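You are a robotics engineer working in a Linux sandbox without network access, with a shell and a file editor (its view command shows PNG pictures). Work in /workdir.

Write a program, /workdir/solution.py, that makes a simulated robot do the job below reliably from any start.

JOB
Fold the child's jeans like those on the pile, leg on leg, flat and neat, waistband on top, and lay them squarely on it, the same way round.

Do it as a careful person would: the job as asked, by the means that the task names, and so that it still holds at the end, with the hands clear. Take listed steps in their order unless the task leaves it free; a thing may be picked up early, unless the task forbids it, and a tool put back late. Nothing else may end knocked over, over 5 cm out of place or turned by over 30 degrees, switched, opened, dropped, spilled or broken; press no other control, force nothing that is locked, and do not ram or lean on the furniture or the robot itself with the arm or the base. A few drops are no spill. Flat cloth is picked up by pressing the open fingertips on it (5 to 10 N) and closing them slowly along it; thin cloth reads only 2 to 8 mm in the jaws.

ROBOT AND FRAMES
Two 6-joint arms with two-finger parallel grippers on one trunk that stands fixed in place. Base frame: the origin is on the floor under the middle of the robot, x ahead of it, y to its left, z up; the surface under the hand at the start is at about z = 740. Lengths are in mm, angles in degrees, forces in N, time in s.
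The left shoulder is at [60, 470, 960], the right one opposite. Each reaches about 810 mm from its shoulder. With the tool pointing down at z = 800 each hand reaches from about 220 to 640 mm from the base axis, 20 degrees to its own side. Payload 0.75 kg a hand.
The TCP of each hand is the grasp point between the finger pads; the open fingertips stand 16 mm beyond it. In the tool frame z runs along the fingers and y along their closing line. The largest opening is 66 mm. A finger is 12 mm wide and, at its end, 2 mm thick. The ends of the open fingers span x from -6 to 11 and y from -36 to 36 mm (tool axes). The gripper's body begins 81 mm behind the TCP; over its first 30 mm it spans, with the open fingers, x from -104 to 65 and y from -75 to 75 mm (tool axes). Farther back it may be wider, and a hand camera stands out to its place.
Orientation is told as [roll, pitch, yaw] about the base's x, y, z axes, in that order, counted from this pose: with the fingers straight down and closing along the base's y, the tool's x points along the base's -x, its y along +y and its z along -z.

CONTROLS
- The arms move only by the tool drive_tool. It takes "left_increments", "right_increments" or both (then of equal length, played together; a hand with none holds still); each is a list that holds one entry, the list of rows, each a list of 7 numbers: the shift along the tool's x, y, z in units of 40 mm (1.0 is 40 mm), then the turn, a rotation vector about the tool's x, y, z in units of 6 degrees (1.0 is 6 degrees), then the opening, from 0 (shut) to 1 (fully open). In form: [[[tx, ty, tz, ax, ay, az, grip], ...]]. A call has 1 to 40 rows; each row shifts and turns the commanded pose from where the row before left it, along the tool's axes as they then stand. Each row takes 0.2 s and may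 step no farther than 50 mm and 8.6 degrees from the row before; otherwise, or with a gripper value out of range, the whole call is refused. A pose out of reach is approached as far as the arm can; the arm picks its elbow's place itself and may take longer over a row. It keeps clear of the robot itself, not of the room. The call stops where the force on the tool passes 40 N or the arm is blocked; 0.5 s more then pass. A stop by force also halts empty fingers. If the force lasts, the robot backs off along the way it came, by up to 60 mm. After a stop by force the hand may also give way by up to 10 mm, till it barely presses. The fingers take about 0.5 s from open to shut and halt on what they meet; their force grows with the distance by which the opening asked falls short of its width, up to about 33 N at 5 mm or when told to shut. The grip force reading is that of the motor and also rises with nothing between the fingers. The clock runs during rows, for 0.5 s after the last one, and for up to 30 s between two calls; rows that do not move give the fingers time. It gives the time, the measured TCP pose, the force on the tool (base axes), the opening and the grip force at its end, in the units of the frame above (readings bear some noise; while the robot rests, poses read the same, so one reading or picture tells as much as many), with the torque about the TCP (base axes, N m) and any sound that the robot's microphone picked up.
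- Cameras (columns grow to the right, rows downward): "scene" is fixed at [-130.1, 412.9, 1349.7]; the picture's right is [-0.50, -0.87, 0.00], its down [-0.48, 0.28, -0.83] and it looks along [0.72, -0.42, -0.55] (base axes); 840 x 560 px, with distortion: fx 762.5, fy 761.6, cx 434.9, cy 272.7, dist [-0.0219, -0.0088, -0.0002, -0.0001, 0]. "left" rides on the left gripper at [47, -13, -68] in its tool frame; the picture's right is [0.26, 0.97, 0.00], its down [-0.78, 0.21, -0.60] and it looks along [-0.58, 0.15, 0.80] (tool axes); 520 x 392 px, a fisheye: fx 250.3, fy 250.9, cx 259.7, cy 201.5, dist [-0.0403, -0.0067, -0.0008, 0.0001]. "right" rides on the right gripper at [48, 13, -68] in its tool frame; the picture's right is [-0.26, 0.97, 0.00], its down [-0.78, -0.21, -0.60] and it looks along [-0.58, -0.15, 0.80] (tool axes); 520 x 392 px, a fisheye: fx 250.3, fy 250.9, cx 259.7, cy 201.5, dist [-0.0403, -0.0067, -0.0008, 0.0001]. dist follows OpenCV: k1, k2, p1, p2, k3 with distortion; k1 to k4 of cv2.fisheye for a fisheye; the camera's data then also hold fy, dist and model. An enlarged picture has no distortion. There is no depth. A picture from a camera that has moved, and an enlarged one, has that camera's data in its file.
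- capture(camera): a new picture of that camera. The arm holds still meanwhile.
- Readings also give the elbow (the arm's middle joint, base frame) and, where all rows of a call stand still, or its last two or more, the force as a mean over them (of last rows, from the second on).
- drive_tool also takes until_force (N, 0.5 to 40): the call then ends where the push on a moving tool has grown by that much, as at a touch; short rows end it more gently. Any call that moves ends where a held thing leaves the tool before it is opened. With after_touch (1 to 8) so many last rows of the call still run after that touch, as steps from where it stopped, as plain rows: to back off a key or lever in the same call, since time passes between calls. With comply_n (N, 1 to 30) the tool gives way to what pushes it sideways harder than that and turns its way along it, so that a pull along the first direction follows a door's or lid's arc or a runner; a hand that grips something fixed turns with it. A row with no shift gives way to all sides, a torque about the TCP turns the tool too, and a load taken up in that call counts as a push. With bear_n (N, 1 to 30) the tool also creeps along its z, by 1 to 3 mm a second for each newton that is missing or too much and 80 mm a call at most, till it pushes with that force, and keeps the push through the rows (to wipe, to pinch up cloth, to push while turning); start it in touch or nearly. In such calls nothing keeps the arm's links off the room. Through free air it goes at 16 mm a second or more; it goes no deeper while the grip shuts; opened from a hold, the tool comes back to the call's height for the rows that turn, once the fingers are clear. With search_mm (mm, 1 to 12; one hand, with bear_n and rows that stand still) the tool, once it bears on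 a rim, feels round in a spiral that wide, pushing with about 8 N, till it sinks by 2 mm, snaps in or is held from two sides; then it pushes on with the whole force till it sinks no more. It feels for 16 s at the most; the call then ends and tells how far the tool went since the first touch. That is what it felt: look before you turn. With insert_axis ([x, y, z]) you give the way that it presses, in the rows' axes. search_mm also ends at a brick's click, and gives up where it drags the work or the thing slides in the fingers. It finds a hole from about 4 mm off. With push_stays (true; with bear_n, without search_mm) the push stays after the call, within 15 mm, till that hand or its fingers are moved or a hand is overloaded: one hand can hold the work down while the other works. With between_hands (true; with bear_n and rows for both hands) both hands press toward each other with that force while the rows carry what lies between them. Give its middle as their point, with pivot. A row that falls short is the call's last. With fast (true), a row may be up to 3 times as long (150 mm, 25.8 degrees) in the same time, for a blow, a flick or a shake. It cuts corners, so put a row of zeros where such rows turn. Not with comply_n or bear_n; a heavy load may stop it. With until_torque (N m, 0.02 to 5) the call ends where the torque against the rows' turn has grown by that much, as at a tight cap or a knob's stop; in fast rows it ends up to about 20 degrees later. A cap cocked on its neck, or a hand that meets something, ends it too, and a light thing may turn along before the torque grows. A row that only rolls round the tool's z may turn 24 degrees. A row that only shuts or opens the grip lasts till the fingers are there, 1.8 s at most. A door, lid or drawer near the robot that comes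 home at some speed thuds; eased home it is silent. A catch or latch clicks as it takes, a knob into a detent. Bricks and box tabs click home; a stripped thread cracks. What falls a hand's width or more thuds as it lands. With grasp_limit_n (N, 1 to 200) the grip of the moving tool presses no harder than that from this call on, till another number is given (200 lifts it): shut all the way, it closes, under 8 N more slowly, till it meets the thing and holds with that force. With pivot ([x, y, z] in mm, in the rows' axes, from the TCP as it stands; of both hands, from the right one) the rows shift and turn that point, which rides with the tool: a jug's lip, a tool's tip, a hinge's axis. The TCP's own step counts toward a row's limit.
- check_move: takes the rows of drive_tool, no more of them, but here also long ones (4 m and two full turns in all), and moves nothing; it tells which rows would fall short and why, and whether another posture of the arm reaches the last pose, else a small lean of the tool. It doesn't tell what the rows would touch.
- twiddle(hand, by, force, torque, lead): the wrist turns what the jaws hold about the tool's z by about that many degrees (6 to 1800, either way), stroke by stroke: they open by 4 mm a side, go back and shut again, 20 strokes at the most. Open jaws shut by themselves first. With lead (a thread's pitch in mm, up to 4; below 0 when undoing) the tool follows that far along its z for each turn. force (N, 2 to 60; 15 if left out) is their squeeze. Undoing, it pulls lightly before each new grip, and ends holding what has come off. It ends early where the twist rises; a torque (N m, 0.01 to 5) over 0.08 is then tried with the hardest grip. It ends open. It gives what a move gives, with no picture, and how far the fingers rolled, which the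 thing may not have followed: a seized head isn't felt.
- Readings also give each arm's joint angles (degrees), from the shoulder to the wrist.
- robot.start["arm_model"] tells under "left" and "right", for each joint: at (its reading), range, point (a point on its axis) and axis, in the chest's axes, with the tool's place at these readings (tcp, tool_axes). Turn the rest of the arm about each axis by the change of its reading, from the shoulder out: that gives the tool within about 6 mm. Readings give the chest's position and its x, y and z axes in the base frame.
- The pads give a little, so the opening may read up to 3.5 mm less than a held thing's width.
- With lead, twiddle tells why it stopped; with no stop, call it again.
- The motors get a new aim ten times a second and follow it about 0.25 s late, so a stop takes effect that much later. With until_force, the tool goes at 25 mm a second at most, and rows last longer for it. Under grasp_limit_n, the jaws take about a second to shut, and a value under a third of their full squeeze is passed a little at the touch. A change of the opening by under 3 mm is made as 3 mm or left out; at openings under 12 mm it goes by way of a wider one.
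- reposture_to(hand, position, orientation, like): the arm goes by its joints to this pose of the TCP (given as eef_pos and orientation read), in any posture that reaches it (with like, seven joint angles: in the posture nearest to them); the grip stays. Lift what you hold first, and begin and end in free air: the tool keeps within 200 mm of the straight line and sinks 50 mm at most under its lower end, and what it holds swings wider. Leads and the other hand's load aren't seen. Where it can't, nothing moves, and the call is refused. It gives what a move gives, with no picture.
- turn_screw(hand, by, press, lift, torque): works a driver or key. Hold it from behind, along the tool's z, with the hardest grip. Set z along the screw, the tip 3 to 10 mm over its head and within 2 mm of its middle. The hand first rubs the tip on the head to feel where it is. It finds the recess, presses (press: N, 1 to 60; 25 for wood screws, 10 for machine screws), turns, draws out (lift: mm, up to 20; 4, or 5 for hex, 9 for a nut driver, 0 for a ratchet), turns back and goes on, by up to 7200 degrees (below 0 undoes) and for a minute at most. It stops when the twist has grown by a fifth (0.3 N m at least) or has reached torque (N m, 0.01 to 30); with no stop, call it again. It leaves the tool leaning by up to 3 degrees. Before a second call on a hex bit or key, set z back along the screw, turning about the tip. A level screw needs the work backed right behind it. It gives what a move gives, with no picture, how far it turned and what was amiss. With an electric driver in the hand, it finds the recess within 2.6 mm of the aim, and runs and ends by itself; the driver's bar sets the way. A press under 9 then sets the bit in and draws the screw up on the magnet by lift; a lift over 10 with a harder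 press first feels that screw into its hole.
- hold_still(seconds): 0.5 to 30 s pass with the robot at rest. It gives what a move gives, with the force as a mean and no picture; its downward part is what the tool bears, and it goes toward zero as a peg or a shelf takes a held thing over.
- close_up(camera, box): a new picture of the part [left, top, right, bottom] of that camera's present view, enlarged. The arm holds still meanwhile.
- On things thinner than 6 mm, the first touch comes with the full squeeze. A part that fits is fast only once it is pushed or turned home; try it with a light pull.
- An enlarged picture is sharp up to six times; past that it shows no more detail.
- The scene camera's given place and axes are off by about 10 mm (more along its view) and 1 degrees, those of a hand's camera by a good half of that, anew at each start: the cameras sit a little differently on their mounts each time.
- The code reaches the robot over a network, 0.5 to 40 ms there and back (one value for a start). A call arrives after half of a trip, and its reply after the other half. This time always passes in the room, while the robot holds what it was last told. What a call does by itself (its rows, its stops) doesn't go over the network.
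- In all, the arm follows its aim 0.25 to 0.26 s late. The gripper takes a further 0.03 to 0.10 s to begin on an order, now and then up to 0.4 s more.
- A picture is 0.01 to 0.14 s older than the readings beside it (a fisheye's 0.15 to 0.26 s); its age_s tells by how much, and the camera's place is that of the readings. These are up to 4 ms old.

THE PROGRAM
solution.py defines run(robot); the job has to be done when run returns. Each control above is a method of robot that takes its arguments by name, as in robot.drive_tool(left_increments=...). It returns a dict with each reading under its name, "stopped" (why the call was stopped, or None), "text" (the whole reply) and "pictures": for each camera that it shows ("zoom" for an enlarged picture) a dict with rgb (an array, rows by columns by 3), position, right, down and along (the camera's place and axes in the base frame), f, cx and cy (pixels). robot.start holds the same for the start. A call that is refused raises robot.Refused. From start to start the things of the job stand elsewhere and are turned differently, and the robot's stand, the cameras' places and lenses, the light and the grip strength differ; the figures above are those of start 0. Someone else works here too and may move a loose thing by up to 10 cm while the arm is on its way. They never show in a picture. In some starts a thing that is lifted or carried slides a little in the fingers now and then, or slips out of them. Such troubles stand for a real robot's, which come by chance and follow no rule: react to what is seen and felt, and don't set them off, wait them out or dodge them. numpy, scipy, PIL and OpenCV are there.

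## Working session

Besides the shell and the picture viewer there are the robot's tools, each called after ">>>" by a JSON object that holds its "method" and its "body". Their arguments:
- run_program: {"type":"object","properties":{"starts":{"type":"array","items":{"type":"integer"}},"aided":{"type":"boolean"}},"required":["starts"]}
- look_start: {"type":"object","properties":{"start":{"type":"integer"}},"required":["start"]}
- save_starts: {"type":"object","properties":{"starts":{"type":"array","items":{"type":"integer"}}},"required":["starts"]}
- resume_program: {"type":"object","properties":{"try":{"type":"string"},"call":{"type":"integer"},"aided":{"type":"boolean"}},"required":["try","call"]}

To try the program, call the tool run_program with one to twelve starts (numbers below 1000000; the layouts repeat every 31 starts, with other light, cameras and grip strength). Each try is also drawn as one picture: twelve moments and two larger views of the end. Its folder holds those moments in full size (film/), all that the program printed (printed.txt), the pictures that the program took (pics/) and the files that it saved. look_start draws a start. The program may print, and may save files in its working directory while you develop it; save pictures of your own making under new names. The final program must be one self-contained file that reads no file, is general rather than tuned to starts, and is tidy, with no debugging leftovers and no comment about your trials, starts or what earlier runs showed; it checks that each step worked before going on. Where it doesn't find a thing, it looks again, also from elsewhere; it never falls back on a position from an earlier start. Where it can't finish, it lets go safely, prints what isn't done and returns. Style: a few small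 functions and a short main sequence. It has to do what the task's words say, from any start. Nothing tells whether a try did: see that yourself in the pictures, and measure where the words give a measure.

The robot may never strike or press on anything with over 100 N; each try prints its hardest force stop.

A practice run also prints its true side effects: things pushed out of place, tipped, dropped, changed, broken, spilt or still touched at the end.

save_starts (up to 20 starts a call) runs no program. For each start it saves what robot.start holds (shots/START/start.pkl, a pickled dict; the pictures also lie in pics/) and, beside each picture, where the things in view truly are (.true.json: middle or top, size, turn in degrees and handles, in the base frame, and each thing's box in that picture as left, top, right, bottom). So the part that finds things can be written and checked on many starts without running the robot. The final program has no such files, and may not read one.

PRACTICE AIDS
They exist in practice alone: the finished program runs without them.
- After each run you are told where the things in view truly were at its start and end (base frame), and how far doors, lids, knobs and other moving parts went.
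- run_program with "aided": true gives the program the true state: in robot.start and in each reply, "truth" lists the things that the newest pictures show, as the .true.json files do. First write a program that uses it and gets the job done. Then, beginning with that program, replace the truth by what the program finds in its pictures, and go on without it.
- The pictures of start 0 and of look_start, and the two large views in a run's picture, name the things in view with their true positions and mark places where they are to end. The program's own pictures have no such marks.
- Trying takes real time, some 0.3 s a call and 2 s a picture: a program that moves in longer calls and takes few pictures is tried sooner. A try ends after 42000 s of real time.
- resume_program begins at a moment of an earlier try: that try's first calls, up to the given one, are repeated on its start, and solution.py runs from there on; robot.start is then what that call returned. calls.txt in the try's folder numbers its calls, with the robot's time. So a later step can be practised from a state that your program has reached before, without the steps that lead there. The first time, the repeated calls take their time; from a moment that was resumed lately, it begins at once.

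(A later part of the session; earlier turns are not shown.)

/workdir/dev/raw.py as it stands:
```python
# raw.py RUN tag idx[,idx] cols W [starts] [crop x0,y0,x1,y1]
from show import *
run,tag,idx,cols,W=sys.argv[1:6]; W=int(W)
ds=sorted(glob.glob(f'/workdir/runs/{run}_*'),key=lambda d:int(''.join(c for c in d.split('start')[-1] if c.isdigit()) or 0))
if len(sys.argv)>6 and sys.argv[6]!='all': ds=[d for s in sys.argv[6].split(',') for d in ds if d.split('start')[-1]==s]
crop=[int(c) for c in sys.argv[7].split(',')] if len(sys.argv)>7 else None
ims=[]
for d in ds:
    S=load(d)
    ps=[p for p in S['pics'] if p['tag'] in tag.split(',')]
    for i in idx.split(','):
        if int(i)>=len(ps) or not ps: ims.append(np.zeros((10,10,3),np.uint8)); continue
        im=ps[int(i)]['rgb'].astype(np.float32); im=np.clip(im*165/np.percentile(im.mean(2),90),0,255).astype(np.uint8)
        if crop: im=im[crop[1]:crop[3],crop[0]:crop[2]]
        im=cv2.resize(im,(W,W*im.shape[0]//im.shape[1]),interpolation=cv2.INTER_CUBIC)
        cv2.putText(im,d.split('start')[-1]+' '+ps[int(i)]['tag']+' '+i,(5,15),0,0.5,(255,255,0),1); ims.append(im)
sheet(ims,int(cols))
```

```bash
cd /workdir; for s in 2 24; do sed -n '/== room/,/== fold1/p' runs/025_start$s/log.txt | grep -E "truth|== |goal" | cut -c1-135 | grep -vE "goal=\[[0-9]+, -?[0-9]+, (10..|9..)\]" | head -42; done; sed -n '/== room/,/== pinch1/p' runs/023_start2/log.txt | grep -E "truth own|SEEN" | cut -c1-135;  sed -n '/== scoop/,/== end/p' runs/025_start20/log.txt | cut -c1-200
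```

```text
== room
#25 t=28.6 l goal=[429, 460, 790] off=[-2, -5, 3] ang=1 F=[-4, -1, 4] w=65.9
#27 t=29.4 l goal=[431, 459, 782] off=[-2, -4, 3] ang=1 F=[-4, -2, 3] w=65.9
#28 t=30.1 l goal=[430, 458, 771] off=[-1, -3, 3] ang=0 F=[-4, -2, 3] w=65.9
#29 t=30.8 l goal=[430, 458, 768] off=[-1, -3, 3] ang=1 F=[-4, -2, 3] w=65.9
#30 t=31.6 l goal=[430, 458, 765] off=[-1, -3, 5] ang=1 F=[-7, 0, 8] w=65.5
      truth own [[223, -179, 749], [599, -186, 749], [546, 458, 744], [303, 462, 749]] box [[599, -186], [546, 458], [303, 462], [223, 
#31 t=33.3 l goal=[430, 423, 769] off=[5, 5, 1] ang=1 F=[4, 7, 4] w=65.9
      truth own [[223, -179, 749], [599, -186, 749], [540, 457, 752], [308, 461, 750]] box [[599, -186], [540, 457], [308, 461], [223, 
#32 t=34.4 l goal=[430, 423, 769] off=[2, -2, 0] ang=0 F=[2, 2, 0] w=1.9
      truth own [[236, -158, 749], [590, -160, 749], [539, 484, 753], [296, 485, 752]] box [[590, -160], [539, 484], [296, 485], [236, 
#34 t=37.1 l goal=[434, 463, 772] off=[-7, -4, -9] ang=2 F=[-2, -1, -3] w=1.9
      truth own [[236, -158, 749], [590, -160, 749], [541, 485, 747], [295, 486, 751]] box [[590, -160], [541, 485], [295, 486], [236, 
#35 t=38.3 l goal=[434, 463, 772] off=[-6, -2, -8] ang=2 F=[0, 0, -2] w=65.5
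#36 t=39.6 l goal=[434, 463, 862] off=[-5, -2, -11] ang=2 F=[0, -1, -4] w=65.5
== pile
== pinch1
#47 t=51.6 l goal=[571, 415, 772] off=[4, -3, 5] ang=0 F=[1, -1, 3] w=65.5
#47 t=51.6 r goal=[600, -155, 772] off=[0, 4, 7] ang=1 F=[1, 0, 1] w=65.9
#50 t=52.6 l goal=[570, 419, 751] off=[3, -4, 7] ang=0 F=[1, -1, 2] w=65.5
#50 t=52.6 r goal=[600, -159, 749] off=[0, 8, 13] ang=1 F=[2, 2, 4] w=65.9
      truth pile [510.0, -291.0, 777.0] -89.0
#51 t=53.6 l goal=[570, 420, 739] off=[3, -4, 5] ang=0 F=[2, 0, 2] w=65.5
#51 t=53.6 r goal=[600, -163, 733] off=[3, 13, 22] ang=2 F=[3, 5, 7] w=65.9
#52 t=54.3 l goal=[570, 420, 734] off=[3, -4, 8] ang=1 F=[2, 0, 6] w=65.9
#52 t=54.3 r goal=[600, -163, 723] off=[5, 14, 26] ang=3 F=[-2, 1, 12] w=65.9
      truth pile [510.0, -291.0, 774.0] -89.0
#53 t=55.0 l goal=[570, 420, 732] off=[4, -4, 10] ang=1 F=[0, 0, 9] w=65.9
      truth own [[236, -158, 749], [567, -142, 750], [544, 479, 747], [296, 486, 751]] box [[558, -156], [544, 479], [296, 486], [236, 
      truth pile [504.0, -296.0, 779.0] -87.0
#54 t=57.8 l goal=[528, 405, 732] off=[11, 0, 9] ang=1 F=[10, 0, 11] w=2.2
#54 t=57.8 r goal=[568, -132, 723] off=[14, 1, 19] ang=3 F=[10, 2, 12] w=2.6
== fold1
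== room
#25 t=29.0 l goal=[508, 448, 790] off=[0, -4, 1] ang=0 F=[-9, -3, 3] w=66.1
#27 t=29.7 l goal=[503, 442, 783] off=[5, -1, 2] ang=0 F=[4, 1, 1] w=66.1
#28 t=30.6 l goal=[498, 439, 772] off=[5, 0, 4] ang=1 F=[3, 0, 1] w=66.1
#29 t=31.4 l goal=[498, 439, 768] off=[5, -1, 4] ang=1 F=[2, 2, 4] w=65.7
#30 t=32.1 l goal=[498, 439, 766] off=[5, -1, 6] ang=1 F=[-1, 1, 5] w=65.7
#31 t=32.8 l goal=[498, 439, 764] off=[5, -1, 8] ang=1 F=[-4, 1, 7] w=65.4
      truth own [[218, -158, 749], [590, -210, 749], [613, 436, 743], [372, 469, 750]] box [[613, 436], [372, 469], [218, -158], [590, 
#32 t=34.5 l goal=[483, 408, 768] off=[8, 11, 4] ang=2 F=[9, 11, 7] w=65.4
      truth own [[218, -158, 749], [590, -210, 749], [601, 432, 762], [376, 467, 751]] box [[601, 432], [376, 467], [218, -158], [590, 
#33 t=35.6 l goal=[483, 408, 768] off=[3, -2, 0] ang=0 F=[4, 0, 1] w=1.9
      truth own [[230, -143, 749], [587, -189, 749], [603, 457, 752], [368, 489, 750]] box [[603, 457], [368, 489], [230, -143], [587, 
#35 t=38.4 l goal=[492, 448, 771] off=[-6, -6, -10] ang=2 F=[-2, -1, -3] w=1.9
      truth own [[230, -143, 749], [587, -189, 749], [606, 458, 743], [368, 489, 750]] box [[606, 458], [368, 489], [230, -143], [587, 
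#36 t=40.0 l goal=[492, 448, 771] off=[-5, -5, -10] ang=2 F=[-2, 2, -1] w=65.7
#37 t=41.3 l goal=[492, 448, 861] off=[-5, -2, -16] ang=2 F=[-1, -1, -4] w=65.7
== pile
== pinch1
#48 t=53.7 l goal=[630, 379, 772] off=[3, -3, 6] ang=1 F=[2, -1, 3] w=65.7
#48 t=53.7 r goal=[587, -191, 772] off=[2, 5, 9] ang=1 F=[3, 2, 2] w=66.1
#51 t=55.0 l goal=[633, 382, 750] off=[-1, -2, 2] ang=0 F=[-10, 0, 2] w=65.7
#51 t=55.0 r goal=[584, -194, 748] off=[2, 6, 9] ang=1 F=[3, 2, 2] w=66.1
#52 t=55.9 l goal=[636, 382, 743] off=[0, -2, 2] ang=0 F=[-14, 2, 1] w=65.7
#52 t=55.9 r goal=[584, -195, 736] off=[0, 6, 8] ang=1 F=[-2, -1, 2] w=66.1
#53 t=56.6 l goal=[636, 382, 738] off=[1, -2, 5] ang=0 F=[-14, 2, 5] w=65.7
#53 t=56.6 r goal=[584, -195, 732] off=[0, 7, 11] ang=1 F=[-2, 0, 6] w=66.1
#54 t=57.3 l goal=[636, 382, 736] off=[1, -2, 7] ang=0 F=[-14, 2, 8] w=65.7
#54 t=57.3 r goal=[584, -195, 730] off=[0, 7, 13] ang=1 F=[-8, -5, 10] w=66.1
      truth own [[230, -143, 749], [586, -189, 749], [609, 457, 743], [368, 489, 750]] box [[609, 457], [368, 489], [230, -143], [586, 
#55 t=58.0 l goal=[636, 382, 734] off=[3, -2, 9] ang=0 F=[-14, 2, 7] w=66.1
#56 t=58.8 l goal=[636, 382, 733] off=[4, -2, 10] ang=1 F=[-9, 2, 9] w=66.1
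      truth own [[230, -143, 749], [571, -161, 749], [612, 455, 744], [370, 488, 751]] box [[612, 455], [370, 488], [230, -143], [587, 
#57 t=61.5 l goal=[592, 373, 733] off=[10, 1, 10] ang=2 F=[13, -1, 11] w=0.0
#57 t=61.5 r goal=[557, -160, 730] off=[12, -1, 14] ang=2 F=[8, 0, 12] w=3.0
== back off
      truth own [[230, -143, 749], [560, -160, 749], [612, 455, 744], [370, 488, 751]] box [[612, 455], [370, 488], [230, -143], [577, 
#60 t=63.1 r goal=[557, -160, 751] off=[1, 0, -8] ang=1 F=[11, 5, 2] w=3.0
      truth own [[230, -143, 749], [546, -155, 754], [608, 438, 743], [370, 488, 751]] box [[608, 438], [370, 488], [230, -143], [551, 
#61 t=65.5 l goal=[592, 373, 733] off=[11, 0, 11] ang=2 F=[0, 1, 4] w=65.4
#61 t=65.5 r goal=[557, -160, 751] off=[2, 0, -7] ang=1 F=[0, 0, 0] w=66.1
      truth own [[230, -143, 749], [566, -170, 751], [611, 455, 743], [369, 489, 751]] box [[611, 455], [369, 489], [230, -143], [566, 
#62 t=66.8 l goal=[592, 373, 823] off=[-6, 0, -24] ang=3 F=[-2, 1, -2] w=65.7
      truth own [[223, -179, 749], [599, -186, 749], [547, 459, 744], [302, 463, 749]] box [[599, -186], [547, 459], [302, 463], [223, 
      truth own [[223, -179, 749], [599, -186, 749], [541, 457, 751], [307, 461, 750]] box [[599, -186], [541, 457], [307, 461], [223, 
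      truth own [[237, -156, 749], [588, -157, 749], [539, 487, 753], [295, 488, 752]] box [[588, -157], [539, 487], [295, 488], [237, 
      truth own [[237, -156, 749], [588, -157, 749], [542, 488, 747], [295, 488, 750]] box [[588, -157], [542, 488], [295, 488], [237, 
  > SEEN pile origin [ 400.7 -291.3] dir 1.6 L 226.4 W 171.4
  > SEEN jeans origin [415.1 491.5] dir -89.4 L 642.9 W 348.8
== scoop
#147 t=172.1 r goal=[397, -22, 790] off=[-3, -3, -9] ang=1 F=[-4, -2, 2] w=65.5
  > edge miss -11.5 bare% 0.8
#149 t=173.1 r goal=[399, -2, 793] off=[-3, -4, -8] ang=1 F=[-3, -3, 3] w=65.5
      truth own [[315, 113, 775], [317, 125, 750], [370, -30, 766], [365, -10, 792]] box [[479, -24], [471, 212], [313, 215], [319, -26]] top 796.0 neck [476.0, -21.0, 771.0]
#150 t=173.8 r goal=[400, 0, 781] off=[-4, -4, -7] ang=1 F=[-4, -4, 3] w=65.5
      truth own [[315, 113, 776], [317, 125, 751], [370, -30, 764], [365, -11, 790]] box [[479, -24], [471, 212], [313, 215], [320, -26]] top 794.0 neck [476.0, -21.0, 769.0]
#151 t=174.6 r goal=[400, 0, 779] off=[-4, -3, -7] ang=1 F=[-4, -3, 4] w=65.5
#152 t=175.3 r goal=[400, 0, 776] off=[-3, -3, -5] ang=1 F=[-4, -4, 5] w=65.4
#153 t=176.1 r goal=[400, 0, 775] off=[-3, -2, -3] ang=1 F=[-6, -8, 8] w=65.0
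      truth own [[312, 139, 775], [315, 152, 750], [373, 1, 767], [369, 19, 796]] box [[481, 9], [467, 244], [309, 243], [328, 2]] top 800.0 neck [478.0, 11.0, 766.0]
#154 t=178.5 r goal=[398, 50, 779] off=[-1, -6, -7] ang=1 F=[-4, -7, 5] w=65.5
      truth own [[310, 140, 772], [315, 153, 749], [377, 5, 789], [370, 19, 794]] box [[480, 9], [467, 243], [309, 243], [331, 5]] top 795.0 neck [478.0, 13.0, 772.0]
#155 t=179.9 r goal=[398, 50, 779] off=[-2, -4, -9] ang=1 F=[-2, -4, 3] w=12.9
  > right scooped 182.8 2.0 swerve 0.0 w 12.9
== carry
      truth own [[297, -460, 894], [318, -444, 873], [303, -397, 1038], [288, -406, 1028]] box [[355, -417], [303, -292], [245, -312], [283, -467]] top 1038.0 neck [285.0, -292.0, 1024.0]
#157 t=185.5 r goal=[290, -373, 1005] off=[3, 0, -7] ang=2 F=[3, 3, -2] w=12.2
#157 t=185.5 l goal=[400, -70, 1050] off=[0, 2, -11] ang=2 F=[-5, 6, -1] w=65.5
      truth own [[302, -459, 894], [323, -443, 873], [303, -397, 1037], [288, -406, 1028]] box [[349, -434], [284, -289], [241, -316], [290, -467]] top 1037.0 neck [272.0, -294.0, 1026.0]
#158 t=186.5 l goal=[400, -70, 1050] off=[1, 0, -10] ang=1 F=[-5, 6, -1] w=65.5
  > pile from left [0.2 1.9] turn 0.3 gap 3.0 abs [-2.6 18.1]
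== lay
      truth own [[349, -459, 896], [373, -442, 877], [344, -399, 1040], [329, -407, 1030]] box [[396, -441], [348, -293], [299, -314], [334, -469]] top 1040.0 neck [331.0, -292.0, 1026.0]
#160 t=187.6 r goal=[339, -372, 1005] off=[-4, -2, -5] ang=1 F=[-4, -2, -4] w=12.2
      truth own [[333, -462, 863], [353, -448, 841], [347, -398, 1005], [331, -406, 995]] box [[397, -423], [352, -293], [279, -317], [308, -472]] top 1005.0 neck [334.0, -292.0, 990.0]
#161 t=188.7 r goal=[339, -372, 965] off=[-1, -2, 0] ang=1 F=[0, 0, 0] w=12.2
      truth own [[336, -462, 862], [356, -447, 841], [347, -398, 1005], [331, -406, 995]] box [[397, -422], [349, -293], [280, -317], [308, -472]] top 1005.0 neck [332.0, -292.0, 991.0]
      truth own [[428, -443, 821], [413, -439, 802], [537, -362, 847], [521, -372, 846]] box [[555, -401], [525, -257], [292, -315], [326, -467]] top 849.0 neck [515.0, -260.0, 840.0]
#163 t=192.2 r goal=[512, -341, 820] off=[-4, -1, -3] ang=1 F=[-8, -2, 3] w=12.2
      truth own [[429, -442, 822], [413, -439, 803], [540, -361, 847], [524, -372, 846]] box [[556, -401], [527, -256], [293, -315], [326, -467]] top 850.0 neck [516.0, -259.0, 841.0]
#164 t=192.9 r goal=[516, -340, 823] off=[-5, -1, -6] ang=1 F=[-12, -3, 2] w=12.2
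  > release lean 30.1
== release
      truth own [[428, -443, 821], [413, -439, 802], [549, -355, 840], [531, -366, 854]] box [[555, -404], [525, -252], [292, -315], [325, -467]] top 856.0 neck [522.0, -255.0, 826.0]
#166 t=194.1 r goal=[516, -340, 833] off=[-4, -1, -11] ang=2 F=[-8, -2, -1] w=39.5
      truth own [[429, -443, 822], [413, -439, 802], [553, -356, 829], [538, -366, 847]] box [[555, -404], [527, -252], [292, -315], [326, -467]] top 851.0 neck [525.0, -254.0, 818.0]
#167 t=196.5 r goal=[579, -326, 933] off=[-3, -2, -31] ang=4 F=[0, -1, -3] w=39.5
#168 t=197.4 r goal=[579, -326, 933] off=[-2, -2, -28] ang=3 F=[12, 3, 1] w=65.9
== end
```

```bash
cd /workdir/dev; python3 raw.py 025 pinch1 0,1,2,3 4 480 2,24; cp ../view/a.png ../view/b.png;  python3 raw.py 025 scoop,lay,side 0,1,2,3,4 5 400 20,10,5; python3 - <<'P'
import cv2,numpy as np
a,b=cv2.imread('/workdir/view/a.png'),cv2.imread('/workdir/view/b.png'); W=max(a.shape[1],b.shape[1])
cv2.imwrite('/workdir/view/a.png',np.vstack([np.pad(i,((0,0),(0,W-i.shape[1]),(0,0))) for i in (b,a)]))
P
```

```text
(no output)
```

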